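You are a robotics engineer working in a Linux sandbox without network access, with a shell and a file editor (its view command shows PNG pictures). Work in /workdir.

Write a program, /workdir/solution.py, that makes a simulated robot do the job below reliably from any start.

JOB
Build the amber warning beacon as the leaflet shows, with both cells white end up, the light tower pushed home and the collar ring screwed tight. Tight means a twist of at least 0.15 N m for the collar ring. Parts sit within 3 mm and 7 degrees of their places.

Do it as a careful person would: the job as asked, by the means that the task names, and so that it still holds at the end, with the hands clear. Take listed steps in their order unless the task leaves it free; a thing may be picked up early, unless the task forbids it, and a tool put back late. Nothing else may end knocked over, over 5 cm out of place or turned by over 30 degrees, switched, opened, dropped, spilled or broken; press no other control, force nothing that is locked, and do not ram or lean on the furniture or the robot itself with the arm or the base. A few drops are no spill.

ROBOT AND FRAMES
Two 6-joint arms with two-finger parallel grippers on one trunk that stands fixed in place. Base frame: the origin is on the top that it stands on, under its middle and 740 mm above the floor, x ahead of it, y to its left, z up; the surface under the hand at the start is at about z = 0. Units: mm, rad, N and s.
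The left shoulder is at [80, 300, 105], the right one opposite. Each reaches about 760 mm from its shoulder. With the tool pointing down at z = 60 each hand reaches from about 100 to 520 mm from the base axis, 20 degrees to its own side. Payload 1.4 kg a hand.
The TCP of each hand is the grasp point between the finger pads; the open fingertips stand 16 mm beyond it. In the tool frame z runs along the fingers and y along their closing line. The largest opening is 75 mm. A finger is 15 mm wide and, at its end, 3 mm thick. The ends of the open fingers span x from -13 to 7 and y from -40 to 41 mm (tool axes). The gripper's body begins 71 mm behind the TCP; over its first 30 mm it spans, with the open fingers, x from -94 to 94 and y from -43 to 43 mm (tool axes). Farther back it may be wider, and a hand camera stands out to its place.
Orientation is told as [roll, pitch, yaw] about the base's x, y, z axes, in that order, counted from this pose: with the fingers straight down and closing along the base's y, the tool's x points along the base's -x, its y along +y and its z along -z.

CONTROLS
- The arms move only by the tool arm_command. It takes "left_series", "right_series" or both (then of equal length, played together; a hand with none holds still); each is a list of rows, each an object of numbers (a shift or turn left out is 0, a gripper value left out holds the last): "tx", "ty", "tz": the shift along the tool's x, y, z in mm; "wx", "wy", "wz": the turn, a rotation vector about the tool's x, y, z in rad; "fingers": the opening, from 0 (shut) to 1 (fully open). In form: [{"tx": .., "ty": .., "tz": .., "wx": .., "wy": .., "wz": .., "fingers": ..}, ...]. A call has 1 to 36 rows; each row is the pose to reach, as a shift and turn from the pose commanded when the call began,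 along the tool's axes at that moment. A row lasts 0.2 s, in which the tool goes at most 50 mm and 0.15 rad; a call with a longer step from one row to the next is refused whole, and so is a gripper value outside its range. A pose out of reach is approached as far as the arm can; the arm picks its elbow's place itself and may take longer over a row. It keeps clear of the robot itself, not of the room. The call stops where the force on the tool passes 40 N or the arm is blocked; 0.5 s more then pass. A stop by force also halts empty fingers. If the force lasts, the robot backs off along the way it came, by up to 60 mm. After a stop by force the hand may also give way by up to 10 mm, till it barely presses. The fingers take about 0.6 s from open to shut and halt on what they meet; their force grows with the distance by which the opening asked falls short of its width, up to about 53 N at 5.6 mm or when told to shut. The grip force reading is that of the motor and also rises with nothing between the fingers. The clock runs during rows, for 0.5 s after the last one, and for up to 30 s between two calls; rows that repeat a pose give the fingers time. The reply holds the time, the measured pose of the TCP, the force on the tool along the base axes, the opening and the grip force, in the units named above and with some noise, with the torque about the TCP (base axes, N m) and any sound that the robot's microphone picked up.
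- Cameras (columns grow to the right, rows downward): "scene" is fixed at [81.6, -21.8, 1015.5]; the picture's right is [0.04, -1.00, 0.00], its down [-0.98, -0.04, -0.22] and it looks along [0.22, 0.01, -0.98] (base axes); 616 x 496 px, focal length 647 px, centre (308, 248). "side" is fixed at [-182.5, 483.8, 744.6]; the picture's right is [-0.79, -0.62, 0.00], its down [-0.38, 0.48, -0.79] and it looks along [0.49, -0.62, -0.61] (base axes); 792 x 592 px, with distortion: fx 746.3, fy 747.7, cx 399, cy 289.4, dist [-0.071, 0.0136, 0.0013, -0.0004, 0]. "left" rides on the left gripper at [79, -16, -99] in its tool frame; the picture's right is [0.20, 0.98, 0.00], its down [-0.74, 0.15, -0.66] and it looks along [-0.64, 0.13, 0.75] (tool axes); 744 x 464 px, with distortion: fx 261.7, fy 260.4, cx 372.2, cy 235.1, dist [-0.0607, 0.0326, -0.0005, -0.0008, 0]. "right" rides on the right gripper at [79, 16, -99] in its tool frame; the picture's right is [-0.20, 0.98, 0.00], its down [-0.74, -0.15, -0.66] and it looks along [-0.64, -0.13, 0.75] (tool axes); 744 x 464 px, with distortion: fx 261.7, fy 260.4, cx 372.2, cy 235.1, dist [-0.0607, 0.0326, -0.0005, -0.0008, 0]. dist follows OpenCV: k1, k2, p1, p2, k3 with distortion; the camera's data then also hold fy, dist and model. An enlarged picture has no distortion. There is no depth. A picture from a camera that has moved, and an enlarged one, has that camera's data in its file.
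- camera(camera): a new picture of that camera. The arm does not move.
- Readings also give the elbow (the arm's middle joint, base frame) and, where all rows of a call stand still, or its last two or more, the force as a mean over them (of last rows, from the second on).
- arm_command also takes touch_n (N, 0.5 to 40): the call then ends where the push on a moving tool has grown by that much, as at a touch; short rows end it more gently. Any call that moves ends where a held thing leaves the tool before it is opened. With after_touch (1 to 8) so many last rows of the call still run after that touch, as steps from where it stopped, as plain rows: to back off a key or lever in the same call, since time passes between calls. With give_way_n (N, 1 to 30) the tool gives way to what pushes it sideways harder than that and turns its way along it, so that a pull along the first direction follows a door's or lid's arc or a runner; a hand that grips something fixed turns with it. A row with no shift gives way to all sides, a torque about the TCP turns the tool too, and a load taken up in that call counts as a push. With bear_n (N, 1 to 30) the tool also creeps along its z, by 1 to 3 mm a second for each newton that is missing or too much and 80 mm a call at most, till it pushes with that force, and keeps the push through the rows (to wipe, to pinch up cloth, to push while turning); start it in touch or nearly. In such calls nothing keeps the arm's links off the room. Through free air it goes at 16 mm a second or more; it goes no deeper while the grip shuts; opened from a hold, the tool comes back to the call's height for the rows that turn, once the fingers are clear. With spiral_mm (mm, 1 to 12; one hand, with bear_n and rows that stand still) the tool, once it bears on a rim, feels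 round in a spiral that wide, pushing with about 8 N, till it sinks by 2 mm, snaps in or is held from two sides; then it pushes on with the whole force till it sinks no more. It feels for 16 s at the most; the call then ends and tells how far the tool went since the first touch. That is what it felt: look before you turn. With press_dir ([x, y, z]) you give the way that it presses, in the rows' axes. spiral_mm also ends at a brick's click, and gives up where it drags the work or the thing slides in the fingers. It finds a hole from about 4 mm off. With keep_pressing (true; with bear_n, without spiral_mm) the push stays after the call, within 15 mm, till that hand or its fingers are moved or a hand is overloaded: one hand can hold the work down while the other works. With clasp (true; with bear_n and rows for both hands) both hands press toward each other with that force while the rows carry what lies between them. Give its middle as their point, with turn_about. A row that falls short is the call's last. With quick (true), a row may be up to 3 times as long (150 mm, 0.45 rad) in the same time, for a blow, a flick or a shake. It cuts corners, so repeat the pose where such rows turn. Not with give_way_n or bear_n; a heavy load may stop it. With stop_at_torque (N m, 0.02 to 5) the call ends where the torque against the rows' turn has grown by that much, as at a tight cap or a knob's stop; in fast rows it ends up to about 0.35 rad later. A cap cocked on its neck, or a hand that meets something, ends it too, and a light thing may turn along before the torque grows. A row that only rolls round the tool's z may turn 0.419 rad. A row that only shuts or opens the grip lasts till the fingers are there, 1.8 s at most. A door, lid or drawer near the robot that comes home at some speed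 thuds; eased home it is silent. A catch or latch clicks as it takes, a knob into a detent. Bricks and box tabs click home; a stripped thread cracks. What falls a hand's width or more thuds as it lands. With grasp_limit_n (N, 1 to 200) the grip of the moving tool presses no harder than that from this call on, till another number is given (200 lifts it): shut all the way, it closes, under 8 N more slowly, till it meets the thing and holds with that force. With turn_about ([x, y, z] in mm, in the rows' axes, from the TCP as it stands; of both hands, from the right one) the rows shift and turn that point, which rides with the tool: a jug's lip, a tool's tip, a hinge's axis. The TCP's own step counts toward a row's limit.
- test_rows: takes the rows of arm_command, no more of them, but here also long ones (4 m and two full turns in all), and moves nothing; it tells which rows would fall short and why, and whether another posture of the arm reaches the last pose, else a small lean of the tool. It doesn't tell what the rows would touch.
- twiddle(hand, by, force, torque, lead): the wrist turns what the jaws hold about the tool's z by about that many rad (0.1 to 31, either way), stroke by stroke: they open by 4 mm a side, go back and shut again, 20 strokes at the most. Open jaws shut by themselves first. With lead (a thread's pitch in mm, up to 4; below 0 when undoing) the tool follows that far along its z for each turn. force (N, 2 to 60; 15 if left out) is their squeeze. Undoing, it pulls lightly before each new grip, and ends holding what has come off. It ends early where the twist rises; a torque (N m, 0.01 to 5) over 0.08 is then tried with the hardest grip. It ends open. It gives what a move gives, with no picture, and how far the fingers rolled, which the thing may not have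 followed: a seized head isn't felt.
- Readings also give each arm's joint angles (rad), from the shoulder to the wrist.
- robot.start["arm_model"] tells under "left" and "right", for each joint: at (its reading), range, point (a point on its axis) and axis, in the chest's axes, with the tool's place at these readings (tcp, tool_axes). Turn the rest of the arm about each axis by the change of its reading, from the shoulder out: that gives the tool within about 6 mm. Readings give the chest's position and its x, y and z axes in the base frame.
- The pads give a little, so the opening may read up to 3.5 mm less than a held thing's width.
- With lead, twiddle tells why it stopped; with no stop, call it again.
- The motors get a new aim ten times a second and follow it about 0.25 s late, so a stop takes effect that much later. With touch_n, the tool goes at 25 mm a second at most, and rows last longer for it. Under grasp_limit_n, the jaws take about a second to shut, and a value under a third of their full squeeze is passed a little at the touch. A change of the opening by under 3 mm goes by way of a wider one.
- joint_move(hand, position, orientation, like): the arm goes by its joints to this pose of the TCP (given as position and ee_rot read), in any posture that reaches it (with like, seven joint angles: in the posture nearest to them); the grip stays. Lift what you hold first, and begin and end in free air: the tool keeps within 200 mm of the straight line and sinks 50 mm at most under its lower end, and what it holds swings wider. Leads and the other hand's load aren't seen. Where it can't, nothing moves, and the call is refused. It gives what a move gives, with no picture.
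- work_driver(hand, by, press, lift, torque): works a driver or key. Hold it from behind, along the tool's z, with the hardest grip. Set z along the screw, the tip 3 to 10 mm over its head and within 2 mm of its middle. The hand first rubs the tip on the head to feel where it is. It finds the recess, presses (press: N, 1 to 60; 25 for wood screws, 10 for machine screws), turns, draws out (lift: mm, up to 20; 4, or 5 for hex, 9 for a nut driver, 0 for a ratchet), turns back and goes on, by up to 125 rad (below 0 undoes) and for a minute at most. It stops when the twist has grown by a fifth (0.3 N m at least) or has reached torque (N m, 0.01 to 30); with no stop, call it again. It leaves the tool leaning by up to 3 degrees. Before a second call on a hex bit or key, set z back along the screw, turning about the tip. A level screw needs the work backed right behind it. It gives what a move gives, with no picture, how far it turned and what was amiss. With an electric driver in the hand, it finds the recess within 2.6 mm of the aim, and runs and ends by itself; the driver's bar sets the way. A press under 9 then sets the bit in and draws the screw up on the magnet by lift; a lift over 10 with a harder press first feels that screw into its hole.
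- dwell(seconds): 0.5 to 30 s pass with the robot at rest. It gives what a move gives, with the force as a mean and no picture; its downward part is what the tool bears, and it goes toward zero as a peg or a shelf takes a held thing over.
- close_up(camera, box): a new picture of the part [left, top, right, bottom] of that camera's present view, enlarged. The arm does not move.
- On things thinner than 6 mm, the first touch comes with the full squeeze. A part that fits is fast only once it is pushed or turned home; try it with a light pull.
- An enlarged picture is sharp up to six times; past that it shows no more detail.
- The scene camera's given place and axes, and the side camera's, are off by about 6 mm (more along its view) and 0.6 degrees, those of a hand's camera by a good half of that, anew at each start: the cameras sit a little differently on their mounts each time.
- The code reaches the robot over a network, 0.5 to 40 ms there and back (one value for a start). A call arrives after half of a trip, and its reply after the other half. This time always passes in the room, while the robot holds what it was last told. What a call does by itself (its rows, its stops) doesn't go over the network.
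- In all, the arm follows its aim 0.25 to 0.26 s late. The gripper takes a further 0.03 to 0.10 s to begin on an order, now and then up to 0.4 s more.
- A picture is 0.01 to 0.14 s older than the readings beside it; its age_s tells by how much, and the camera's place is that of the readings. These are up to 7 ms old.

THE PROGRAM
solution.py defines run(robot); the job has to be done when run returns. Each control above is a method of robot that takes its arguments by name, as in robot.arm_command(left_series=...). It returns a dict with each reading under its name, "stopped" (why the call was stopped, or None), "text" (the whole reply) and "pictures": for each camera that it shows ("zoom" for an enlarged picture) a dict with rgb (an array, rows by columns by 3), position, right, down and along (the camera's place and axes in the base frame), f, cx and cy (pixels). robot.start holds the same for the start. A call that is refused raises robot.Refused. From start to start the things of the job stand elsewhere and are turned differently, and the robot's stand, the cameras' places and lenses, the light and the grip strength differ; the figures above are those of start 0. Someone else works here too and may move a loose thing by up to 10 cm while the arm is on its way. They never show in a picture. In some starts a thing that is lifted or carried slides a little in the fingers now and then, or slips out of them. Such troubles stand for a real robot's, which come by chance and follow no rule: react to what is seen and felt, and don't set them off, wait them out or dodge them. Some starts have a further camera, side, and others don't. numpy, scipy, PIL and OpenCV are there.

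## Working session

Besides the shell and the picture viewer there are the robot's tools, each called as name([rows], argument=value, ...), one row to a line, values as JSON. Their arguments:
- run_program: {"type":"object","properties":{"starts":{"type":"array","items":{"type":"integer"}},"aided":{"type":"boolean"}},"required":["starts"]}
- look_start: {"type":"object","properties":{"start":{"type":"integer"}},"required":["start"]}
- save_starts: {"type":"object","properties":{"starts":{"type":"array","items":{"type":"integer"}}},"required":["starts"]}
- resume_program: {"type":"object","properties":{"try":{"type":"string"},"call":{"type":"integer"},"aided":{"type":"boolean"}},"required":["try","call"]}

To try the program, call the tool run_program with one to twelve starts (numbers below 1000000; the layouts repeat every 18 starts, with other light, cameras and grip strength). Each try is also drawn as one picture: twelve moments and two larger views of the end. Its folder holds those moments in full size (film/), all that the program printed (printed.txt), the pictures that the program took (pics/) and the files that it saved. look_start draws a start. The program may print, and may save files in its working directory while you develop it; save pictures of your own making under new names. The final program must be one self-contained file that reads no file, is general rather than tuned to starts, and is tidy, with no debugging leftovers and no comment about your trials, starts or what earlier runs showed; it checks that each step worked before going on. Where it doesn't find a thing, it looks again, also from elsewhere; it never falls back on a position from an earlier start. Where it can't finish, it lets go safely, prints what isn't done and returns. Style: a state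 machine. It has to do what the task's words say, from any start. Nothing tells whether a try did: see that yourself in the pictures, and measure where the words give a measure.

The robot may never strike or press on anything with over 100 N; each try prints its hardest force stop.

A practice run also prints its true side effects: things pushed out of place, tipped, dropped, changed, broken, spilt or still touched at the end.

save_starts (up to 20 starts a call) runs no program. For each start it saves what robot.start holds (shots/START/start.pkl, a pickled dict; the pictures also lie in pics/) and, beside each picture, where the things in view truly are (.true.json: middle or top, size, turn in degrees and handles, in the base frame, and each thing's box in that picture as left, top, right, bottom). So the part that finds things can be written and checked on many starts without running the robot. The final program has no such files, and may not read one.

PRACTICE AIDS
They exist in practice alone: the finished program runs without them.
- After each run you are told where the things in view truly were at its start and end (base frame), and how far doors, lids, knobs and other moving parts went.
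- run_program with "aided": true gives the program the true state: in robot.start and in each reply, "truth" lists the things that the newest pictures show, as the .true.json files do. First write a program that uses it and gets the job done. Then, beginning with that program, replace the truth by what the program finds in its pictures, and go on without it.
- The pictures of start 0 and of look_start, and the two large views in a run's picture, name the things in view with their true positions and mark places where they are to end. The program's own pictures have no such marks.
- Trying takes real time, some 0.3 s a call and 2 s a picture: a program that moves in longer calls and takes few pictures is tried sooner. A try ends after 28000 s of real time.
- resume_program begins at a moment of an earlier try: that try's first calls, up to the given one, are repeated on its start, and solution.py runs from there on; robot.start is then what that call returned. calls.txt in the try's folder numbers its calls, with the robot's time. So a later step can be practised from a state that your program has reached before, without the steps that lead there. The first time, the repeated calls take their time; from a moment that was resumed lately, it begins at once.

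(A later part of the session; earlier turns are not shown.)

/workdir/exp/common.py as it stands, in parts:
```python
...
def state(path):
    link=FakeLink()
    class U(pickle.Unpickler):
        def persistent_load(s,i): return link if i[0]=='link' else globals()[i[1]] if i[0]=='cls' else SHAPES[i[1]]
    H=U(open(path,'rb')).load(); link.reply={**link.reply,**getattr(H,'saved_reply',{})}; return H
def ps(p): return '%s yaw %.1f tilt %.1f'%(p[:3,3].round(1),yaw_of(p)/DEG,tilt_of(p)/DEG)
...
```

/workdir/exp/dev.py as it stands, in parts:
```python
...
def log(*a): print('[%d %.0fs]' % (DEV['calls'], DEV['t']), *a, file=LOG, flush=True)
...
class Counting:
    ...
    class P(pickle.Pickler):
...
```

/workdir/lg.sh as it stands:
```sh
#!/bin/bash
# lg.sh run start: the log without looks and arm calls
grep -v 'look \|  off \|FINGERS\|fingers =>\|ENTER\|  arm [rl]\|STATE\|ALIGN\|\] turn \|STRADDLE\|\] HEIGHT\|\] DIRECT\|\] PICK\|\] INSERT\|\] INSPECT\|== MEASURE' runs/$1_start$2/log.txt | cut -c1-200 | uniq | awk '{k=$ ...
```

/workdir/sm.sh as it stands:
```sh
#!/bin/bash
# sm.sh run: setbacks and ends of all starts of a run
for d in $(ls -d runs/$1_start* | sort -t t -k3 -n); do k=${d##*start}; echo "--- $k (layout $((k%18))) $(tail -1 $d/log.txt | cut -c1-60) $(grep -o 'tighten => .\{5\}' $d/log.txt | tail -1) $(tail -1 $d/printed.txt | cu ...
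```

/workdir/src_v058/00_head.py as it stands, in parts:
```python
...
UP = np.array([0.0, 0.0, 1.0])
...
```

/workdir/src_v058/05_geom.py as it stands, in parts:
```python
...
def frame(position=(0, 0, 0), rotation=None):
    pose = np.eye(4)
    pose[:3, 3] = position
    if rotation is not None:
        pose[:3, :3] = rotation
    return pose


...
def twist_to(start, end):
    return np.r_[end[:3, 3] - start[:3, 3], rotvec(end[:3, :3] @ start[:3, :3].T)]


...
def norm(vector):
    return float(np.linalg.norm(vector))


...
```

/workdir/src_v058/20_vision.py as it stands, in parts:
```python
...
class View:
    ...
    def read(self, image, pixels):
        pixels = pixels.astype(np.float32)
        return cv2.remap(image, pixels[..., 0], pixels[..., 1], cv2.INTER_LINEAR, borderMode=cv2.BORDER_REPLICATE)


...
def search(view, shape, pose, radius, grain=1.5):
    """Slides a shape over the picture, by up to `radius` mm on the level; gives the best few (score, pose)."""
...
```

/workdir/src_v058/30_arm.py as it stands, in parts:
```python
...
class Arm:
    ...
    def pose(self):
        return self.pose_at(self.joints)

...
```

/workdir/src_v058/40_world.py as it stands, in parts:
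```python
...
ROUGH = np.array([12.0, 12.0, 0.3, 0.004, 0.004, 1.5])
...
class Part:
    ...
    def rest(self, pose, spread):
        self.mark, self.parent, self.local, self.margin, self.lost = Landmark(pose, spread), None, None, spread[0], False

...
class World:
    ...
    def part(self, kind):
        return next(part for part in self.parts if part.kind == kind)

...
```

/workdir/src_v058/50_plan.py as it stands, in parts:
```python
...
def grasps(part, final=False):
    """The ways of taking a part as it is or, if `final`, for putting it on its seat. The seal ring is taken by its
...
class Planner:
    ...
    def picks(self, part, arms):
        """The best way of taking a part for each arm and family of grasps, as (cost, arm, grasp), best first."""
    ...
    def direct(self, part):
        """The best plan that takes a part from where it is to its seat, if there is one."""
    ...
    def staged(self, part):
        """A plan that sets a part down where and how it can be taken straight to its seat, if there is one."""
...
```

```bash
cd /workdir; ./sm.sh 058 170 10; ./lg.sh 058 187 | tail -70
```

```text
--- 182 (layout 2) [532 788s] END cpu 322 tighten => 0.329 The beacon is built.
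--- 183 (layout 3) [582 746s] END cpu 224 tighten => 0.380 The beacon is built.
--- 184 (layout 4) [485 692s] END cpu 267 tighten => 0.378 The beacon is built.
[304 423s]  fetch the collar is not where it was expected | must_see:1932 < surround:1972 < pick:1986
[310 439s]  measure the collar is not where it was expected | inspect:1954 < measure:2362
--- 185 (layout 5) [568 762s] END cpu 261 tighten => 0.394 The beacon is built.
[152 242s]  fit the cell does not go in | enter:2118 < insert:2097
--- 186 (layout 6) [571 831s] END cpu 355 tighten => 0.361 The beacon is built.
[127 232s]  fetch the cell is not where it was expected | must_see:1932 < surround:1972 < pick:1986
[133 244s]  measure the cell is not where it was expected | inspect:1954 < measure:2362
--- 187 (layout 7) [185 346s] END cpu 343  Not done: fitting the tower, fitting the seal, fitting the lens, fitti
[167 265s]  fetch the tower is not where it was expected | must_see:1932 < surround:1972 < pick:1986
[173 282s]  measure the tower is not where it was expected | inspect:1954 < measure:2362
[184 310s]  fetch no way to take the tower to its place | fetch:2408
[184 310s]  fetch no way to take the tower to its place | fetch:2408
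[184 310s]  fetch no way to take the tower to its place | fetch:2408
[184 310s]  fetch no way to take the tower to its place | fetch:2408
[184 310s]  fetch no way to take the tower to its place | fetch:2408
--- 188 (layout 8) [455 666s] END cpu 220 tighten => 0.348 The beacon is built.
[22 51s]  measure the base is not where it was expected | inspect:1954 < measure:2362
[148 260s]  fetch the right arm did not get there: it fell short | sweep:800 < travel:1169 < surround:1970 < pick:1986
--- 189 (layout 9) [529 738s] END cpu 199 tighten => 0.363 The beacon is built.
[86 137s]  fetch the cell is not where it was expected | must_see:1932 < surround:1972 < pick:1986
[92 149s]  measure the cell is not where it was expected | inspect:1954 < measure:2362
[246 330s]  fetch the seal is not where it was expected | must_see:1932 < surround:1972 < pick:1986
[253 344s]  fetch the seal is not where it was expected | must_see:1932 < surround:1972 < pick:1986
[260 360s]  fetch the seal is not where it was expected | must_see:1932 < surround:1972 < pick:1986
--- 190 (layout 10) [502 666s] END cpu 220 tighten => 0.337 The beacon is built.
--- 191 (layout 11) [666 875s] END cpu 295 tighten => 0.401 The beacon is built.
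[221 320s]  fit the cell does not go in | enter:2118 < insert:2097
--- 192 (layout 12) [576 786s] END cpu 226 tighten => 0.402 The beacon is built.
--- 193 (layout 13) [449 642s] END cpu 178 tighten => 0.406 The beacon is built.
[165 269s]  fetch the right arm did not get there: it fell short | sweep:800 < travel:1169 < surround:1970 < pick:1986
[9 0s] scan scene cpu 33 found [('base', 426, -109, 0.62), ('cell', 230, -126, 0.58), ('cell', 100, 25, 0.46), ('board', 327, -113, 0.68), ('tower', 276, -330, 0.64), ('seal', 175, -24, 0.88), ('lens'
[18 44s] CALIBRATE right base
[43 86s] == SITE cell
[43 86s] SITE 
[43 86s] site => ('right', [6.02, 0.0], 'skew 0', 0.0, '[ 265. -195.    0.] yaw 57.1 tilt 0.0') cpu 60.5
[56 133s] PUT_DOWN right 
[64 145s] == FETCH cell
[64 145s] direct => (np.float64(0.24), ('right', 0, 'skew 0', 3, False)) cpu 1.4
[80 160s] == FIT cell
[102 184s] == CHECK cell
[104 186s] == FETCH cell
[104 186s] direct => (np.float64(1.6), ('right', 0, 'skew 0', 7, False)) cpu 1.5
[120 203s] == FIT cell
[134 220s] == CHECK cell
[136 222s] == FETCH board
[136 222s] direct => (np.float64(0.42), ('right', [1, 0], 'skew 0', 0, False)) cpu 0.7
[150 238s] == FIT board
[162 258s] == CHECK board
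[164 261s] == FETCH tower
[164 261s] direct => (np.float64(2.25), ('right', [0, -24], 'skew 13', 3, False)) cpu 0.4
[167 265s] !! SETBACK fetch the tower is not where it was expected | must_see:1932 < surround:1972 < pick:1986 < g:2606
[167 265s] == RECOVER tower
[173 282s] !! SETBACK measure the tower is not where it was expected | inspect:1954 < g:2606 < measure:2362 < g:2658
[173 282s] == RECOVER tower
[173 282s] == SEARCH tower
[178 282s] scan scene cpu 11 found [('tower', 200, -308, 0.46)] lost []
[184 310s] == FETCH tower
[184 310s] direct => (inf, None) cpu 0.2
[184 310s] STAGED tower
[184 310s] staged => None cpu 0.2
[184 310s] !! SETBACK fetch no way to take the tower to its place | fetch:2408 < g:2658
[184 310s] == RECOVER tower
[184 310s] == SITE tower
[184 310s] SITE 
[184 310s] site => None cpu 28.7
[184 310s] site => None cpu 32.3
[184 310s] direct => (inf, None) cpu 0.3
[184 310s] staged => None cpu 0.4
[184 310s] site => None cpu 34.2
[184 310s] site => None cpu 34.8
[184 310s] site => None cpu 32.8
[184 310s] == FINISH tower
[185 346s] END cpu 343
```

View /workdir/runs/058_start187/film.png

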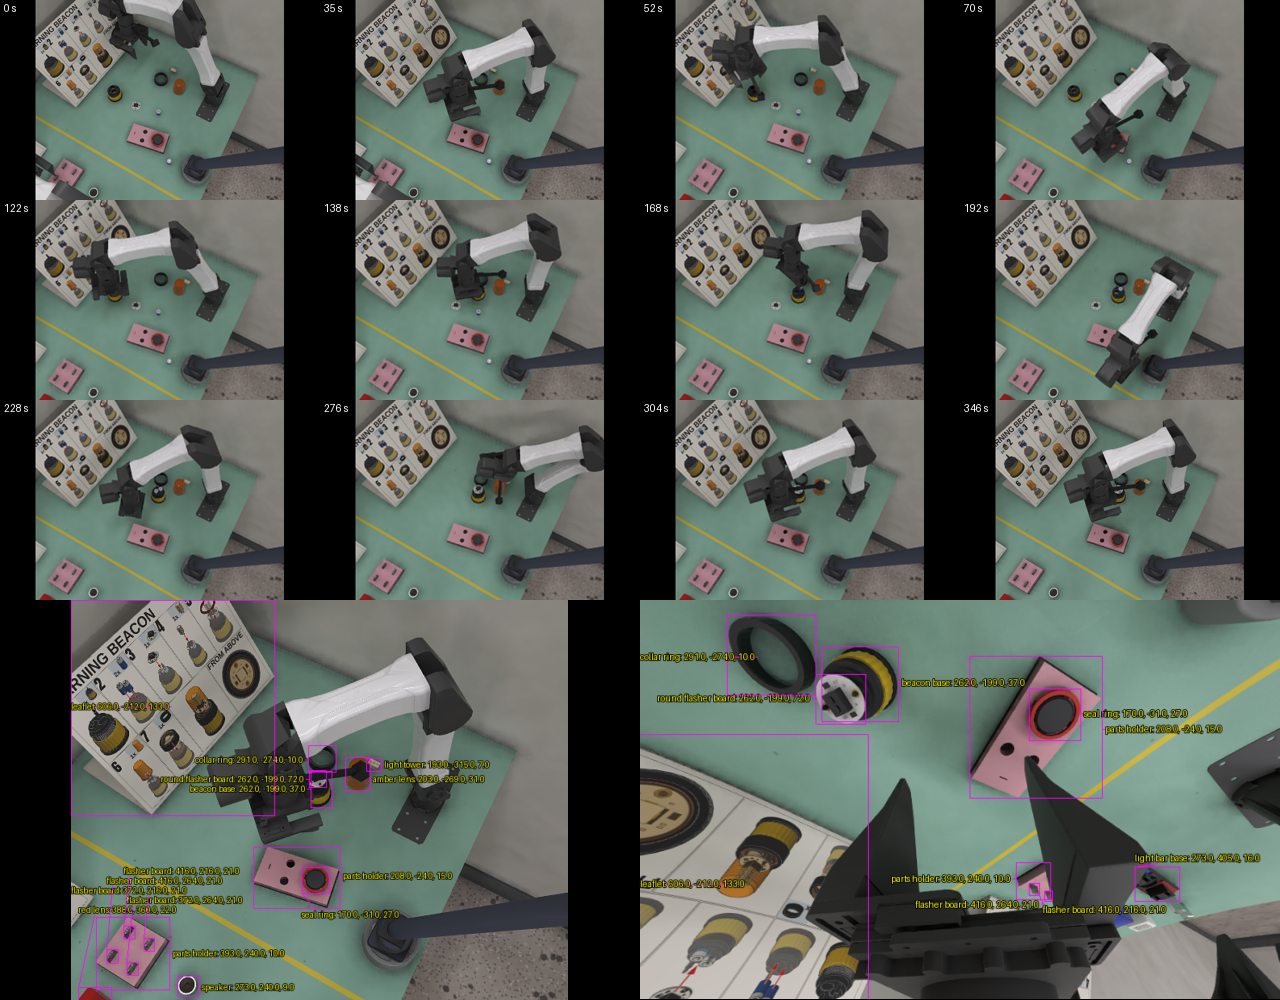

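```bash
cd /workdir && cat exp/common.py; cat exp/why.py; ls runs/058_start187/*.pkl
```

```text
import sys,os,glob,pickle,json,time
from PIL import Image
for f in sorted(glob.glob('/workdir/src/[0-8]*.py')): exec(compile(open(f).read(),f,'exec'))
Part.disturbed=False
np.set_printoptions(precision=2,suppress=True,linewidth=200)
def load(run):
    R=pickle.load(open(f'{run}/rec.pkl','rb'))
    for r in R: r['pic']=dict(r['cam'],rgb=np.array(Image.open(f"{run}/{r['file']}").convert('RGB')))
    return R
def draw(view,items,gamma=0.7,text=None):
    im=(255*(view.rgb/255)**gamma).astype(np.uint8).copy()
    for shape,pose in items:
        t=Trace(view,shape,pose)
        if not len(t.chosen): continue
        sc=view.scale(pose[:3,3]); g,s=find_edges(view,t,max(.3*sc,2))
        for p,gg,ss in zip(t.pixels,g,s):
            ok=abs(gg)<max(.22*sc,1.2) and ss>.12
            cv2.circle(im,tuple(int(round(v*16)) for v in p),18,(0,255,0) if ok else (255,0,255),-1,cv2.LINE_AA,4)
    if text: cv2.putText(im,text,(4,im.shape[0]-8),0,.5,(255,255,0),1,cv2.LINE_AA)
    return im
def sheet(ims,out,cols=2,w=None):
    if w: ims=[cv2.resize(i,(w,int(i.shape[0]*w/i.shape[1])),interpolation=cv2.INTER_AREA) for i in ims]
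    H=max(i.shape[0] for i in ims);W=max(i.shape[1] for i in ims); M=np.zeros((H*((len(ims)+cols-1)//cols),W*cols,3),np.uint8)
    for k,i in enumerate(ims): M[k//cols*H:k//cols*H+i.shape[0],k%cols*W:k%cols*W+i.shape[1]]=i
    Image.fromarray(M).save(out)
class FakeLink:
    def __init__(s,start=0): s.reply=pickle.load(open(f'/workdir/shots/{start}/start.pkl','rb'))
def state(path):
    link=FakeLink()
    class U(pickle.Unpickler):
        def persistent_load(s,i): return link if i[0]=='link' else globals()[i[1]] if i[0]=='cls' else SHAPES[i[1]]
    H=U(open(path,'rb')).load(); link.reply={**link.reply,**getattr(H,'saved_reply',{})}; return H
def ps(p): return '%s yaw %.1f tilt %.1f'%(p[:3,3].round(1),yaw_of(p)/DEG,tilt_of(p)/DEG)
def get(H,kind): return next(p for p in H.world.parts if p.kind==kind)
def recs(run):
    R=pickle.load(open(f'/workdir/runs/{run}/rec.pkl','rb')); J={}
    files=sorted(glob.glob(f'/workdir/runs/{run}/pics/*_zoom.json'),key=lambda f:int(os.path.basename(f).split('_')[0])); ds=[json.load(open(f)) for f in files]; i=0
    for r in R:
        for j in range(i,len(ds)):
            if abs(ds[j]['f']-r['focal'][0])<.06 and abs(ds[j]['cx']-.5-r['centre'][0])<.06 and abs(ds[j]['cy']-.5-r['centre'][1])<.06: r['file']=files[j][:-5]+'.png'; r['data']=ds[j]; i=j+1; break
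    return [r for r in R if 'file' in r]
def view_of(r,skip=()):
    v=View(dict(r['data'],rgb=np.array(Image.open(r['file']).convert('RGB'))),r['camera']); v.screens=[(Shape([],[Fingers(r['opening'],1.2)]),r['tool'])]; return v
def why(J,arm,tool,opening,skip=(),load=None):
    W=J.world; q=arm.joints_for(tool,-9)
    if q is None: return 'unreach'
    if arm.joints_for(tool,3*DEG) is None: 
        return 'limit j%d'%(np.minimum(q-arm.limits[:,0],arm.limits[:,1]-q).argmin()+1)
    return whyq(J,arm,q,opening,skip,load)
def whyq(J,arm,q,opening,skip=(),load=None):
    W=J.world; hand, links = W.hand(arm,q,opening,load), arm.link_spheres(q); body=np.vstack([hand,links])
    gaps={'own':min(arm.own_gap(q,opening)-12,arm.own_gap(q+arm.errors[:6],opening)-6),'low':lowest(links)-15}
    if lowest(hand)<1.2: gaps['hlow']=lowest(hand)-1.2
    names=['pole','footR','footL','leaflet','wall','clutter']
    for i,th in enumerate(W.fixtures+W.obstacles+W.parts):
        if not carried_by(th,[*skip,arm]): gaps[getattr(th,'kind',None) or names[i]]=gap_to(hand if th in W.fixtures[1:] else body,th.shape,th.pose)-th.margin
    for o in W.arms:
        if o is not arm: gaps['other']=sphere_gap(body[body[:,3]>0],W.parked[o])-25
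    return ' '.join('%s %.0f'%(k,v) for v,k in sorted((v,k) for k,v in gaps.items())[:2])
def chartpic(J,k,out='pics/m1.png'):
    W=J.world; V=views(k); o=[o for o in V if o['tag']=='scene'][-1]; v=View(o['pic']); im=cv2.resize(o['pic']['rgb'],None,fx=1.5,fy=1.5,interpolation=cv2.INTER_CUBIC)
    for ob,c in zip(W.obstacles[::2],[(255,0,0),(255,0,255)]):
        g=ob.shape.solids[0].gaps; m=(g<0)&(g>-6)
        for p in v.project(GRID[m]): cv2.circle(im,tuple((p*1.5).astype(int).tolist()),1,c,-1)
    for p in v.project(GRID[:,np.abs(GRID[0,:,1]-W.obstacles[1].shape.solids[0].high[1]).argmin()]): cv2.circle(im,tuple((p*1.5).astype(int).tolist()),1,(0,0,255),-1)
    for p in W.parts:
        if not p.parent: u=v.project(p.middle); cv2.putText(im,p.kind,tuple((u*1.5).astype(int).tolist()),0,.5,(255,255,0),1)
    return im
runs/058_start187/rec.pkl
runs/058_start187/state_102.pkl
runs/058_start187/state_104.pkl
runs/058_start187/state_120.pkl
runs/058_start187/state_134.pkl
runs/058_start187/state_136.pkl
runs/058_start187/state_150.pkl
runs/058_start187/state_162.pkl
runs/058_start187/state_164.pkl
runs/058_start187/state_173.pkl
runs/058_start187/state_184.pkl
runs/058_start187/state_43.pkl
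runs/058_start187/state_64.pkl
runs/058_start187/state_80.pkl
```

```bash
cd /workdir && cat src/40_world.py
```

```text
# ---------------------------------------------------------------- the table and what stands on it

ROUGH = np.array([12.0, 12.0, 0.3, 0.004, 0.004, 1.5])
NUDGED = np.array([1.5, 1.5, 0.3, 0.004, 0.004, 0.04])
TRAVEL_HEIGHTS, AMPLE_ROOM, SCANT_ROOM = (50, 85, 110, 135, 170), 20.0, 9.0
FOOT_PLATE = Box((-48, -102, 0), (28, 102, 8))


class Obstacle:
    """Something to keep away from; `margin` allows for how roughly its place is known."""

    def __init__(self, solids, pose=np.eye(4), margin=0.0):
        self.shape, self.pose, self.margin, self.parent = Shape([], solids), pose, margin, None


class Part:
    """A thing of the job. It rests somewhere (`mark`), or it rides at `local` on a hand or on the base."""

    def __init__(self, kind):
        self.kind, self.shape = kind, SHAPES[kind]
        self.seat, self.fitted, self.disturbed = None, False, False
        self.rest(frame(-1000 * UP), ROUGH)
        self.lost = True

    def rest(self, pose, spread):
        self.mark, self.parent, self.local, self.margin, self.lost = Landmark(pose, spread), None, None, spread[0], False

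    def ride(self, parent, pose):
        self.mark, self.parent, self.local, self.margin = None, parent, inverse(parent.pose) @ pose, 0.0

    @property
    def rough(self):
        """Whether it has not been seen from close by since it was found."""
        return self.margin >= ROUGH[0]

    @property
    def middle(self):
        return middle_of(self.shape, self.pose)

    @property
    def pose(self):
        return self.mark.pose if self.parent is None else self.parent.pose @ self.local

    @property
    def points(self):
        return apply(self.pose, self.shape.cloud)

    @property
    def postures(self):
        return POSTURES[self.kind] + FALLEN.get(self.kind, []) * self.disturbed

    @property
    def quarters(self):
        return quarters_of(self.pose)

    @property
    def level(self):
        """Its pose if it did not lean."""
        lean = tilt_of(self.pose) - self.quarters * np.pi / 2
        return nudged(self.pose, np.r_[0, 0, 0, lean * unit(np.cross(self.pose[:3, 2], UP))])

    @property
    def on_boss(self):
        """Whether it is the seal ring as it comes, round the boss of its holder."""
        return self.kind == "seal" and self.parent is None and self.pose[2, 3] > HOLDER_TOP + 4


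class World:
    """Knows what is where, and finds clear ways for the arms."""

    def __init__(self, arms):
        self.arms, self.obstacles, self.shunned = arms, [], []
        self.parts = [Part(kind) for kind in ("base", "cell", "cell", "board", "tower", "seal", "lens", "collar", "holder")]
        self.base, self.holder = self.parts[0], self.parts[-1]
        arms[0].idle = arms[0].lookout(0, 170)
        self.parked = {arm: arm.outline(arm.idle) for arm in arms}
        self.fixtures = [Obstacle([Tube(52, 0, 45), Tube(42, 0, 110), Tube(25, 0, 600)])]
        self.fixtures += [Obstacle([PEDESTAL, FOOT_PLATE], frame(arm.foot * [1, 1, 0])) for arm in arms]

    def part(self, kind):
        return next(part for part in self.parts if part.kind == kind)

    def figure(self, part):
        """The shape by which a part is recognised, with all that has been fitted to it."""
        riders = [other for other in self.parts if other.parent is part and other.fitted]
        edges = [Moved(edge, rider.local) for rider in riders for edge in rider.shape.edges]
        solids = [Moved(solid, rider.local) for rider in riders for solid in rider.shape.solids]
        return Shape(part.shape.edges + edges, part.shape.solids + solids, part.shape.period * (1 + (len(riders) == 1)))

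    def around(self, part, place):
        """The other parts that are close to the vertical through a place."""
        return [other for other in self.parts
                if other is not part and np.linalg.norm((other.points - place)[:, :2], axis=1).min() < 85]

    def top(self, part):
        """The height of a part with all that rides on it."""
        return max(other.points[:, 2].max() for other in self.parts if carried_by(other, [part]))

    def hand(self, arm, q, opening, load=None):
        """The hand at these joint angles as spheres, with what it carries: a (shape, pose in the tool frame)."""
        rows = hand_spheres(round(opening), arm.side)
        if load:
            cloud = apply(load[1], load[0].cloud)
            rows = np.vstack([rows, np.c_[cloud, np.zeros(len(cloud))]])
        return np.c_[apply(arm.pose_at(q), rows[:, :3]), rows[:, 3]]

    def room(self, arm, q, opening, load=None, skip=()):
        """The least gap between the arm at these joint angles and anything but the table and the parts in `skip`.
        One arm works at a time; the other waits in its idle posture."""
        hand, links = self.hand(arm, q, opening, load), arm.link_spheres(q)
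        body = np.vstack([hand, links])
        gaps = [arm.own_gap(q, opening) - 12, arm.own_gap(q + arm.errors[:6], opening) - 6, lowest(links) - 15]
        skip = [*skip, arm]
        for thing in self.fixtures + self.obstacles + self.parts:
            if not carried_by(thing, skip):
                spheres = hand if thing in self.fixtures[1:] else body
                gaps.append(gap_to(spheres, thing.shape, thing.pose) - thing.margin)
        for other in self.arms:
            if other is not arm:
                gaps.append(sphere_gap(body[body[:, 3] > 0], self.parked[other]) - 25)
        return min(gaps)

    def raised(self, arm, q, opening, load, height):
        """The posture with the hand lifted until all of it is `height` above the table."""
        low, high = np.minimum(arm.limits[:, 0] + 0.06, q), np.maximum(arm.limits[:, 1] - 0.06, q)
        for _ in range(30):
            if lowest(self.hand(arm, q, opening, load)) >= height:
                break
            higher = arm.solve(shifted(arm.chain(q)[0], 9 * UP))
            q = np.clip(q - [0, 0.025, 0, 0, 0, 0] if higher is None else higher, low, high)
        return q

    def ways(self, arm, goal, opening, load):
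        """Lists of postures that lead to `goal`, each with the room that it should leave: over the top of the parts
        at first, then by ever wider detours."""
        start, chance = arm.joints, np.random.default_rng(0)
        if norm(arm.pose_at(goal)[:3, 3] - arm.pose[:3, 3]) < 60:
            yield [goal], AMPLE_ROOM
        heights = TRAVEL_HEIGHTS if load else TRAVEL_HEIGHTS[1:] + TRAVEL_HEIGHTS[:1]
        ends = [[self.raised(arm, q, opening, load, height) for q in (start, goal)] for height in heights]
        for room, (height, (a, b)) in itertools.product((AMPLE_ROOM, SCANT_ROOM), zip(heights, ends)):
            count = int(np.abs(b - a).max() / 0.35) + 2
            yield [self.raised(arm, q, opening, load, height) for q in np.linspace(a, b, count)] + [goal], room
        ends.append([start, goal])
        for spread in np.linspace(0.1, 1.0, 400):
            a, b, height = chance.choice(ends)[0], chance.choice(ends)[1], chance.choice(TRAVEL_HEIGHTS[:2])
            detour = chance.normal(0, spread * np.array([0.3, 0.4, 0.5, 0.6, 0.5, 0.5]))
            vias = [np.clip(a + share * (b - a) + detour, *(arm.limits + [0.1, -0.1]).T)
                    for share in np.sort(chance.random(chance.integers(1, 3)))]
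            if all(arm.solve(arm.chain(q)[0]) is not None and abs(q[4]) < 1.2 for q in vias):
                yield [a] + [self.raised(arm, q, opening, load, height) for q in vias] + [b, goal], SCANT_ROOM

    def route(self, arm, goal, opening):
        """Postures that lead to `goal` with room to spare."""
        start, load = arm.joints, arm.held and (arm.held.shape, arm.held.local)
        opening = max(opening, arm.opening)
        needed = [self.room(arm, q, opening, load) - 2 for q in (start, goal)]
        floor = min(AMPLE_ROOM, *(lowest(self.hand(arm, q, opening, load)) - 2 for q in (start, goal)))

        def clear(q, room):
            gap = min(room, *(least + 2 * room * np.abs(q - end).max() for least, end in zip(needed, (start, goal))))
            return lowest(self.hand(arm, q, opening, load)) > floor and self.room(arm, q, opening, load) > gap

        for waypoints, room in self.ways(arm, goal, opening, load):
            legs = zip([start] + waypoints, waypoints)
            steps = np.vstack([np.linspace(a, b, int(np.abs(b - a).max() / 0.04) + 2)[1:] for a, b in legs])
            if all(clear(q, room) for offset in (4, 0, 2, 6, 1, 3, 5, 7) for q in steps[offset::8]):
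                return waypoints
        self.shunned += [(arm, goal)] * 3
        raise Setback(f"no clear way for the {arm.side} arm")

    def travel(self, arm, goal, fingers=None):
        """Takes an arm to a pose, or to joint angles."""
        q = goal if goal.ndim == 1 else arm.joints_for(goal)
        if q is None:
            raise Setback(f"a pose is out of the {arm.side} arm's reach")
        for other in self.arms:
            if other is not arm and np.abs(other.joints - other.idle).max() > 0.1:
                self.travel(other, other.idle)
        waypoints = self.route(arm, q, fingers or 0)
        kept = [b for a, b in zip([arm.joints] + waypoints, waypoints) if np.abs(b - a).max() > 1e-6]
        arm.sweep(kept or [q], fingers)

    def park(self):
        """Lets each arm wait as far to its own side as there is room for."""
        for arm, side in zip(self.arms[::-1], (1, -1)):
            postures = [arm.lookout(side * swing, 170) for swing in (30, 22, 15, 8)]
            idle = next((q for q in postures if self.room(arm, q, FULL_OPENING) > 15), arm.idle)
            if arm.side == "left":
                self.travel(arm, idle)
            arm.idle, self.parked[arm] = idle, arm.outline(idle)


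def middle_of(shape, pose):
    """The point on the table under the middle of a thing."""
    return apply(pose, UP * (shape.cloud[:, 2].min() + shape.cloud[:, 2].max()) / 2) * [1, 1, 0]


def carried_by(thing, others):
    """Whether a thing is one of the others, or rides on one of them."""
    return thing in others or (getattr(thing, "parent", None) is not None and carried_by(thing.parent, others))


def gap_to(spheres, shape, pose):
    return float((shape.distance(apply(inverse(pose), spheres[:, :3])) - spheres[:, 3]).min())


def sphere_gap(some, others):
    return float((np.linalg.norm(some[:, None, :3] - others[:, :3], axis=-1) - some[:, None, 3] - others[:, 3]).min())


def lowest(spheres):
    return float((spheres[:, 2] - spheres[:, 3]).min())
```

```bash
cd /workdir && cat > exp/o1.py <<'E'
exec(open('/workdir/exp/common.py').read())
J=state('runs/058_start187/state_184.pkl'); W=J.world; P=J.planner
for p in W.parts: print(p.kind, ps(p.pose), p.margin, p.fitted)
t=W.part('tower'); arm=W.arms[0]
print('foot',arm.foot)
for g in grasps(t):
    if norm(twist_to(g.local,g.approach))<1e-6: print(g.family, why(J,arm,t.pose@g.approach,g.opening,[t]), '|', why(J,arm,t.pose@g.approach,g.opening,[t,W.part('lens')]))
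lens=W.part('lens'); print('lens picks',[(round(c,1),a.side,g.family) for c,a,g in P.picks(lens,W.arms)])
lens.rest(frame(-1000*UP),ROUGH)
print([(round(c,1),a.side,g.family) for c,a,g in P.picks(t,W.arms)])
print(P.direct(t)[0], P.staged(t))
E
OMP_NUM_THREADS=1 python exp/o1.py
```

```text
base [ 264.8 -194.5    0. ] yaw 56.4 tilt 0.1 0.0 False
cell [ 259.8 -202.1   38.5] yaw -63.6 tilt 0.1 0.0 True
cell [ 269.9 -186.8   38.5] yaw -18.6 tilt 0.1 0.0 True
board [ 264.9 -194.4   66. ] yaw -123.6 tilt 0.1 0.0 True
tower [ 203.7 -311.4    6.7] yaw -91.0 tilt 90.0 0.0 False
seal [174.4 -24.3  25. ] yaw 0.8 tilt 0.0 0.0 False
lens [ 206.9 -265.6    0. ] yaw -1.2 tilt 0.0 0.0 False
collar [ 295.  -270.4   -0.1] yaw -0.3 tilt 0.0 0.0 False
holder [174.2 -24.   -0. ] yaw 10.3 tilt 0.0 0.0 False
foot [  60.1 -300.   105.1]Traceback (most recent call last):
  File "/workdir/exp/o1.py", line 7, in <module>
    if norm(twist_to(g.local,g.approach))<1e-6: print(g.family, why(J,arm,t.pose@g.approach,g.opening,[t]), '|', why(J,arm,t.pose@g.approach,g.opening,[t,W.part('lens')]))
                                                                ^^^
NameError: name 'why' is not defined
```

```bash
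cd /workdir && sed -i '1a exec(open("/workdir/exp/why.py").read())' exp/o1.py && OMP_NUM_THREADS=1 python exp/o1.py | tail -32
```

```text
board [ 264.9 -194.4   66. ] yaw -123.6 tilt 0.1 0.0 True
tower [ 203.7 -311.4    6.7] yaw -91.0 tilt 90.0 0.0 False
seal [174.4 -24.3  25. ] yaw 0.8 tilt 0.0 0.0 False
lens [ 206.9 -265.6    0. ] yaw -1.2 tilt 0.0 0.0 False
collar [ 295.  -270.4   -0.1] yaw -0.3 tilt 0.0 0.0 False
holder [174.2 -24.   -0. ] yaw 10.3 tilt 0.0 0.0 False
foot [  60.1 -300.   105.1]
(0, -35) own -69 footR -57 | own -69 footR -57
(0, -30) own -74 footR -60 | own -74 footR -60
(0, -24) own -80 footR -60 | own -80 footR -60
(0, -18) own -73 footR -53 | own -73 footR -53
(0, -12) own -64 footR -44 | own -64 footR -44
(0, -6) own -53 footR -33 | own -53 footR -33
(0, 0) own -41 footR -21 | own -41 footR -21
(0, 12) own -14 lens -5 | own -14 footR 7
(0, 24) lens -5 own 1 | own 1 collar 12
(0, 30) lens -4 collar 5 | collar 5 own 11
(0, 35) lens -3 collar 2 | collar 2 own 16
(1, -35) limit j6 | limit j6
(1, -30) limit j6 | limit j6
(1, -24) limit j6 | limit j6
(1, -18) limit j6 | limit j6
(1, -12) limit j6 | limit j6
(1, -6) limit j6 | limit j6
(1, 0) limit j6 | limit j6
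(1, 12) limit j6 | limit j6
(1, 24) limit j6 | limit j6
(1, 30) limit j4 | limit j4
(1, 35) limit j4 | limit j4
lens picks [(np.float64(0.2), 'right', 0), (np.float64(0.7), 'right', -12), (np.float64(0.9), 'right', 15), (np.float64(1.3), 'right', -24), (np.float64(2.1), 'right', -35)]
[(np.float64(3.0), 'right', (0, 30)), (np.float64(3.6), 'right', (0, 24)), (np.float64(4.8), 'right', (0, 35))]
inf <__main__.Plan object at 0x7fb386c99010>
```

```bash
cd /workdir && cat > exp/o2.py <<'E'
import glob,re,ast,numpy as np
for d in sorted(glob.glob('runs/0[345][0-9]_start*')):
    run=int(d.split('/')[1][:3])
    if run not in (33,35,36,42,43,46,58): continue
    try: L=open(d+'/log.txt').read().split('\n')
    except: continue
    first={}; late=False
    for l in L:
        if '== SEARCH' in l: late=True
        m=re.search(r'^\[(\d+) (\d+)s\] scan \w+ cpu \d+ found (\[.*\]) lost',l)
        if m:
            F=ast.literal_eval(m.group(3))
            for k,x,y,q in F:
                if not late: first.setdefault(k,[]).append((x,y))
                elif k in first:
                    ds=[np.hypot(x-a,y-b) for a,b in first[k]]; i=int(np.argmin(ds))
                    others=sorted((round(float(np.hypot(x-a,y-b))),kk) for kk,v in first.items() for a,b in v if kk!=k)[:2]
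                    print(d[5:],m.group(2)+'s',k,first[k][i],'->',(x,y),'%.0f'%ds[i],others)
E
python exp/o2.py
```

```text
042_start160 296s cell (338, -135) -> (393, -173) 67 [(51, 'collar'), (114, 'lens')]
042_start163 230s board (218, -166) -> (171, -101) 80 [(79, 'seal'), (91, 'cell')]
042_start163 532s collar (210, -331) -> (216, -349) 19 [(131, 'tower'), (160, 'lens')]
043_start159 261s tower (235, -242) -> (164, -195) 85 [(53, 'cell'), (114, 'lens')]
043_start161 336s seal (179, 50) -> (415, -171) 323 [(63, 'tower'), (112, 'collar')]
043_start164 427s tower (396, -457) -> (432, -271) 189 [(132, 'cell'), (133, 'base')]
046_start171 330s tower (176, 39) -> (328, -141) 236 [(13, 'base'), (106, 'cell')]
046_start177 96s base (377, -192) -> (328, -159) 59 [(102, 'seal'), (120, 'cell')]
046_start180 159s cell (427, -26) -> (481, 40) 85 [(105, 'board'), (162, 'base')]
058_start184 473s collar (392, -326) -> (369, -395) 73 [(76, 'base'), (85, 'lens')]
058_start186 345s cell (395, -16) -> (161, -380) 433 [(103, 'collar'), (276, 'seal')]
058_start187 282s tower (276, -330) -> (200, -308) 79 [(47, 'lens'), (107, 'collar')]
058_start188 102s base (325, -200) -> (408, -210) 84 [(137, 'lens'), (163, 'cell')]
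058_start189 149s cell (265, 169) -> (216, 221) 71 [(178, 'seal'), (182, 'tower')]
```

```bash
cd /workdir && cat src/30_arm.py
```

```text
# ---------------------------------------------------------------- the arms

TOOL_DOWN = np.diag([-1.0, 1.0, -1.0])
UPPER_ARM, FOREARM, WRIST, HAND = 264.0, np.array([-60.0, 0, 245.0]), 74.0, np.array([44.0, 0, 166.2])
FULL_OPENING, FINGERTIP, MAX_ROWS, NO_LIMIT, MAX_LAG = 75.0, 16.0, 36, 200, 0.03
STIFFNESS = np.array([80.0, 80.0, 80.0, 10.0, 10.0, 10.0])
# Along a finger: z, the x of its slanting back edge, and its thickness. Its straight front edge is at x = 7.
FINGER_Z = np.array([-76, -62, -52, -45, -33, -10, 16.0])
FINGER_BACK = np.array([-96, -94, -64, -56, -45, -27.5, -4.7])
FINGER_THICKNESS = np.array([27, 27, 24.5, 21.6, 16.7, 7.3, 2.9])
PEDESTAL = Tube(48, 0, 140)
# How far an arm may be off: six joint zeros, a shift and turn of its foot, a shift and turn of its tool.
ARM_ERRORS = np.r_[[3 * DEG] * 6, [15.0] * 3, [1.2 * DEG] * 3, [1.5] * 3, [0.4 * DEG] * 3]


class Fingers:
    """Both fingers at one opening, as a solid in the tool frame, grown by `margin`."""

    def __init__(self, opening, margin):
        self.opening, self.margin = opening, margin

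    def distance(self, points):
        x, y, z = points[..., 0], np.abs(points[..., 1]) - self.opening / 2, points[..., 2]
        return np.max([x - 7, np.interp(z, FINGER_Z, FINGER_BACK) - x, -y, y - np.interp(z, FINGER_Z, FINGER_THICKNESS),
                       z - FINGERTIP], 0) - self.margin


def finger_shape(opening):
    edges = []
    for k in (-1, 1):
        def at(x, y, z):
            return x, k * (opening / 2 + y), z
        edges += [Line(at(7, 3.22, 14), at(7.2, 7.32, -9.5), "dark", (0, -k, 0)),
                  Line(at(7.2, 8.15, -12.5), at(7.5, 21.6, -45), "dark", (0, -k, 0)),
                  Line(at(5.5, 0, 15.7), at(-3.2, 0, 15.7), "dark", -UP), Line(at(7, 1, 16), at(7, 1.8, 16), "dark", -UP),
                  Line(at(-6.2, 0, 14.3), at(-31, 0.86, -14), "dark", (1, 0, -0.5))]
    return Shape(edges, [Fingers(opening, -1.5)], np.pi)


@functools.lru_cache(None)
def hand_spheres(opening, side):
    """The gripper and its camera as rows of x, y, z and radius in the tool frame."""
    rows = []
    for z, k in itertools.product((16, 13, 10, 6, 2, -3, -10, -18, -26, -35, -45, -54, -62), (-1, 1)):
        back, thickness = np.interp(z, FINGER_Z, FINGER_BACK), np.interp(z, FINGER_Z, FINGER_THICKNESS)
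        for x in np.linspace(back, 7, 2 + int((7 - back) / (3.0 if z > 0 else 9.0))):
            rows += [(x, k * (opening / 2 + y), z, 0) for y in (0, thickness)]
    wide = max(opening / 2 + 13, 30)
    rows += [(x, y, -85, 15) for x in np.linspace(-83, 0, 5) for y in np.linspace(-wide, wide, 5)]
    rows += [(-50, 0, -120, 44), (-44, 0, -160, 38), (87, 17 if side == "right" else -17, -108, 21)]
    rows += [(x, 0, -122, 16) for x in (5, 30, 55)]
    return np.array(rows, float)


def cross_matrix(v):
    return np.array([[0, -v[2], v[1]], [v[2], 0, -v[0]], [-v[1], v[0], 0]])


class Arm:
    """One arm. Joint angles are as read; poses are true ones, as far as `errors` is calibrated."""

    def __init__(self, link, side):
        self.link, self.side = link, side
        start = link.reply
        model = start["arm_model"][side]
        self.foot = np.array(start["chest position"]) + [*model["point"][0][:2], 0]
        self.limits = np.array(model["range"])[[0, 1, 3, 4, 5, 6]]
        self.limits[4] -= np.pi / 2
        if side == "left":
            self.limits[0] = -self.limits[0, ::-1]
        self.errors = np.zeros(18)
        self.command, self.lag = self.reading, np.zeros(6)
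        self.home = self.idle = self.joints
        self.picture = start["pictures"][side]
        self.mount = self.given_mount = inverse(self.reading) @ camera_pose(self.picture)
        self.held, self.calibrated, self.mount_fixes = None, False, []
        self.trail, self.fell_short = [self.joints], False

    @property
    def reading(self):
        roll, pitch, yaw = self.link.reply[self.side + "_ee_rot"]
        turn = rot([0, 0, yaw]) @ rot([0, pitch, 0]) @ rot([roll, 0, 0])
        return frame(self.link.reply[self.side + "_position"], turn @ TOOL_DOWN)

    @property
    def joints(self):
        return self.solve(self.reading, strict=False)

    @property
    def opening(self):
        return self.link.reply[self.side + "_width"]

    @property
    def grip_force(self):
        return self.link.reply[self.side + "_gripper_force"]

    @property
    def pose(self):
        return self.pose_at(self.joints)

    @property
    def camera(self):
        return self.pose @ self.mount

    @property
    def fingers(self):
        """The shape and pose of the fingers, which hide things from the hand's camera."""
        return Shape([], [Fingers(self.opening, 1.2)]), self.pose

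    @property
    def handicap(self):
        """What it adds to the cost of a plan to use this arm."""
        return 0.0 if self.calibrated else 3.0

    def outline(self, q):
        """The arm at these joint angles, in a few spheres."""
        hand = hand_spheres(FULL_OPENING, self.side)[::4]
        return np.vstack([np.c_[apply(self.pose_at(q), hand[:, :3]), hand[:, 3] + 5], self.link_spheres(q)])

    def lookout(self, swing, radius):
        """The joint angles at which the hand points down from well above the table."""
        return self.solve(upright(self.foot * [1, 1, 0], swing * DEG) @ frame([radius, 0, 150], TOOL_DOWN))

    def bearing(self, place):
        return float(np.arctan2(*(place - self.foot)[1::-1]))

    def before(self, place, radius):
        """The point that lies so far from the arm's foot, toward a place."""
        return self.foot + unit((place - self.foot) * [1, 1, 0]) * radius

    def chain(self, q):
        """The ideal arm: its tool pose, and each joint's axis and a point on it."""
        x, y = np.eye(3)[:2]
        base = rot(UP * q[0])
        upper, fore, wrist = (base @ rot(y * angle) for angle in np.cumsum(q[1:4]))
        tool = wrist @ rot(x * q[4]) @ rot(UP * q[5])
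        points = np.cumsum([self.foot, 20 * base[:, 0], UPPER_ARM * upper[:, 2], fore @ FOREARM, WRIST * wrist[:, 2],
                            0 * UP], 0)
        axes = np.array([UP, base[:, 1], base[:, 1], base[:, 1], wrist[:, 0], tool[:, 2]])
        return frame(points[5] + tool @ HAND, tool), axes, points

    def solve(self, pose, strict=True):
        """The ideal arm's joints for a tool pose; None where it is out of reach, if strict."""
        wrist = pose[:3, 3] - pose[:3, :3] @ HAND - self.foot
        swing = np.arctan2(wrist[1], wrist[0])
        local = rot(-UP * swing) @ pose[:3, :3]
        pitch = np.arctan2(local[0, 2], local[2, 2])
        out, high = np.hypot(*wrist[:2]) - 20 - WRIST * np.sin(pitch), wrist[2] - WRIST * np.cos(pitch)
        fore = norm(FOREARM)
        cosine = (out ** 2 + high ** 2 - UPPER_ARM ** 2 - fore ** 2) / (2 * UPPER_ARM * fore)
        if strict and abs(cosine) > 0.93:
            return None
        bend = np.arccos(np.clip(cosine, -1, 1))
        shoulder = np.arctan2(out, high) - np.arctan2(fore * np.sin(bend), UPPER_ARM + fore * np.cos(bend))
        elbow = bend - np.arctan2(FOREARM[0], FOREARM[2])
        return np.array([swing, shoulder, elbow, wrapped(pitch - shoulder - elbow),
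                         np.arcsin(np.clip(-local[1, 2], -1, 1)), np.arctan2(local[1, 0], local[1, 1])])

    def corrections(self):
        foot = nudged(frame(self.foot), self.errors[6:12]) @ frame(-self.foot)
        return foot, nudged(np.eye(4), self.errors[12:])

    def pose_at(self, q):
        foot, tool = self.corrections()
        return foot @ self.chain(q + self.errors[:6])[0] @ tool

    def joints_for(self, pose, margin=0.0):
        """The readings at which the tool truly has this pose, or None where that is beyond the arm."""
        foot, tool = self.corrections()
        true = self.solve(inverse(foot) @ pose @ inverse(tool))
        if true is None:
            return None
        q = true - self.errors[:6]
        return q if min(self.slack(q), self.slack(true)) >= margin else None

    def slack(self, q):
        return min((q - self.limits[:, 0]).min(), (self.limits[:, 1] - q).min())

    def error_jacobian(self, q, point):
        """How a point that rides with the tool is shifted and turned by each of the arm's errors."""
        pose, axes, points = self.chain(q + self.errors[:6])
        blocks = [np.vstack([np.cross(axes, point - points).T, axes.T])]
        for turn, origin in ((np.eye(3), self.foot), (pose[:3, :3], pose[:3, 3])):
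            blocks.append(np.block([[turn, -cross_matrix(point - origin) @ turn], [np.zeros((3, 3)), turn]]))
        return np.hstack(blocks)

    def link_spheres(self, q):
        """The upper arm, the elbow, the forearm and the wrist."""
        _, axes, points = self.chain(q + self.errors[:6])
        points = apply(self.corrections()[0], points)
        centres = [*np.linspace(points[1], points[2], 6)[1:], *np.linspace(points[2], points[3], 6)[1:],
                   (points[3] + points[4]) / 2 - 40 * axes[4], points[4] - 20 * axes[4], points[4] - 58 * axes[4]]
        return np.c_[centres, [42] * 4 + [64] + [42] * 4 + [52] + [42] * 3]

    def own_gap(self, q, opening):
        """The gap between the hand and the arm's own foot and upper arm, if these joint angles were the true ones."""
        pose, _, points = self.chain(q)
        spheres = hand_spheres(round(opening), self.side)
        centres, upper = apply(pose, spheres[:, :3]), np.linspace(points[1], points[2], 6)[1:5]
        to_upper = np.linalg.norm(centres[:, None] - upper, axis=-1).min(1) - 34
        return float((np.minimum(to_upper, PEDESTAL.distance(centres - self.foot * [1, 1, 0])) - spheres[:, 3]).min())

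    def effort(self, a, b, stride, swing):
        """How many rows it takes from one posture to another, at `stride` mm and `swing` rad a row."""
        poses = [self.chain(q)[0] for q in np.linspace(a, b, 5)]
        twists = np.array([twist_to(*pair) for pair in zip(poses, poses[1:])])
        return int(4 * max(np.linalg.norm(twists[:, :3], axis=1).max() / stride,
                           np.linalg.norm(twists[:, 3:], axis=1).max() / swing)) + 1

    @property
    def aim(self):
        """The posture that the arm was last told to take."""
        return self.solve(self.command, strict=False) + self.lag

    def play(self, path, fingers=None, adapt=True, **options):
        """Runs through these joint angles, a row each if it can, and tells why it was stopped, if it was. With
        `adapt`, most of what the arm falls short by is made up for in the next call."""
        path = [q for a, b in zip([self.aim, *path], path) for q in np.linspace(a, b, self.effort(a, b, 46, 0.14) + 1)[1:]]
        for begin in range(0, len(path), MAX_ROWS):
            goals, rows = [self.chain(q - self.lag)[0] for q in path[begin:begin + MAX_ROWS]], []
            for goal in goals:
                step = inverse(self.command) @ goal
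                rows.append(dict(zip(("tx", "ty", "tz", "wx", "wy", "wz"), map(float, (*step[:3, 3], *rotvec(step))))))
                if fingers is not None:
                    rows[-1]["fingers"] = float(np.clip(fingers / FULL_OPENING, 0, 1))
            reply = self.link.call("arm_command", **{self.side + "_series": rows}, **options)
            self.fell_short = "out of reach" in reply["text"]
            self.command = self.reading if reply["stopped"] or self.fell_short else goals[-1]
            if reply["stopped"] or "leant on" in reply["text"]:
                return reply["stopped"] or "it leant on something"
            if self.fell_short and np.abs(self.joints - path[:begin + MAX_ROWS][-1]).max() > 0.04:
                return "it fell short"
        if adapt and not self.fell_short:
            self.lag = np.clip(self.lag + 0.6 * np.clip(self.joints - path[-1], -0.02, 0.02), -MAX_LAG, MAX_LAG)
        return None

    def sweep(self, waypoints, fingers=None):
        """Moves by the joints through these postures, at an easy pace."""
        path = [self.joints]
        for q in waypoints:
            path += list(np.linspace(path[-1], q, self.effort(path[-1], q, 30, 0.12) + 1)[1:])
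        stopped = self.play(path[1:-1] + [path[-2] * 0.3 + path[-1] * 0.7, path[-1]], fingers)
        self.trail += path[1:np.abs(np.array(path) - self.joints).max(1).argmin() + 1]
        if stopped:
            raise Setback(f"the {self.side} arm did not get there: {stopped}")

    def back_out(self):
        """Goes back along the last stretch of its travels, away from where the robot would not let it pass."""
        way = []
        while self.trail and (len(way) < 2 or np.abs(way[-1] - self.joints).max() < 0.2):
            way.append(self.trail.pop())
        self.trail += way[-1:]
        self.play(way)

    def straining(self, q, force, point):
        """The aim at which the soft joints, held at `q`, push down on `point` with `force`."""
        _, axes, points = self.chain(q + self.errors[:6])
        levers = apply(inverse(self.corrections()[0]), point) - points
        return q - np.cross(axes, levers) @ UP * force / 1000 / STIFFNESS

    def push(self, pose, force, point, rows=3):
        """Aims for a pose and, on top of that, pushes down on `point` with `force`."""
        q = self.joints_for(pose)
        if q is None or self.play([self.straining(q, force, point)] * rows, adapt=False):
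            raise Setback(f"the {self.side} hand could not push")

    def line(self, goal, step):
        """The postures along a straight way to a pose, `step` mm apart."""
        start = self.pose
        twist = twist_to(start, goal)
        count = int(max(norm(twist[:3]) / step, norm(twist[3:]) / 0.1)) + 1
        path = [self.joints_for(nudged(start, twist * (k + 1) / count)) for k in range(count)]
        if any(q is None for q in path):
            raise Setback(f"a pose is out of the {self.side} arm's reach")
        return path

    def glide(self, goal, step=12.0, tolerance=None, adapt=True):
        """Goes straight to a pose and, if a tolerance is given, corrects until it is that near. A thing that is only
        pinched, not held, may be reported as lost when it gives in the fingers; the move goes on then."""
        for _ in range(6):
            stopped = self.play(self.line(goal, step), adapt=adapt)
            if stopped and (self.held or "left the tool" not in stopped):
                raise Setback(f"the {self.side} hand did not get there: {stopped}")
            if not stopped and (tolerance is None or norm(twist_to(self.pose, goal)[:3]) < tolerance):
                return

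    def stay(self, rows=1, fingers=None, **options):
        return self.play([self.aim] * rows, fingers, adapt=False, **options)

    def open_to(self, opening):
        """Sets the fingers to an opening and waits for them."""
        for _ in range(3):
            if abs(self.opening - opening) > 1.2:
                self.stay(1, opening, grasp_limit_n=NO_LIMIT)

    def rise(self, height, step=12.0):
        """Draws the hand straight up, by as much of `height` as the arm can."""
        for share in (1.0, 0.75, 0.5, 0.25):
            goal = shifted(self.pose, UP * height * share)
            if self.joints_for(goal, DEG) is not None:
                return self.glide(goal, step)

    def snap(self, points, pad):
        """An enlarged picture of these points, with `pad` mm to spare around them."""
        wide = View(self.picture, self.camera)
        pixels, spare = wide.project(points), pad * wide.scale(points.mean(0))
        low, high = pixels.min(0) - spare, pixels.max(0) + spare
        size = wide.size * np.clip(((high - low) / wide.size).max(), 1 / 5.9, 1)
        corner = np.clip((low + high - size) / 2, 0, wide.size - size)
        return View(self.link.close_up(self.side, [*corner, *(corner + size)]), self.camera)

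    def find_fingers(self):
        """Corrects the camera's place on the hand by where it sees the open fingers."""
        shape, pose = finger_shape(self.opening), self.pose
        view = self.snap(apply(pose, shape.cloud[shape.cloud[:, 2] > -16]), 8)
        spread = np.r_[[5.0] * 3, [0.006] * 3]
        result = fit(view, shape, search(view, shape, pose, 9, 1.0)[0][1], spread, 3.0)
        result = fit(view, shape, result.pose, spread, 1.0)
        if result.quality > 0.55:
            self.mount_fixes.append(twist_to(self.given_mount, inverse(result.pose) @ self.camera))
            self.mount = nudged(self.given_mount, np.median(self.mount_fixes, 0))


class Link:
    """The way to the robot; keeps the newest readings."""

    def __init__(self, robot):
        self.robot, self.reply, self.sounds = robot, robot.start, []

    def call(self, control, **arguments):
        try:
            reply = getattr(self.robot, control)(**arguments)
        except self.robot.Refused as refusal:
            raise Setback(f"the robot refused a call: {refusal}") from refusal
        self.reply = {**self.reply, **reply}
        self.sounds += [line for line in reply["text"].splitlines() if line.startswith("heard")]
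        return reply

    @property
    def snapped(self):
        return any("snap" in sound or "click" in sound for sound in self.sounds)

    def close_up(self, camera, box):
        return self.call("close_up", camera=camera, box=[int(edge) for edge in box])["pictures"]["zoom"]

    def camera(self, camera):
        return self.call("camera", camera=camera)["pictures"][camera]
```

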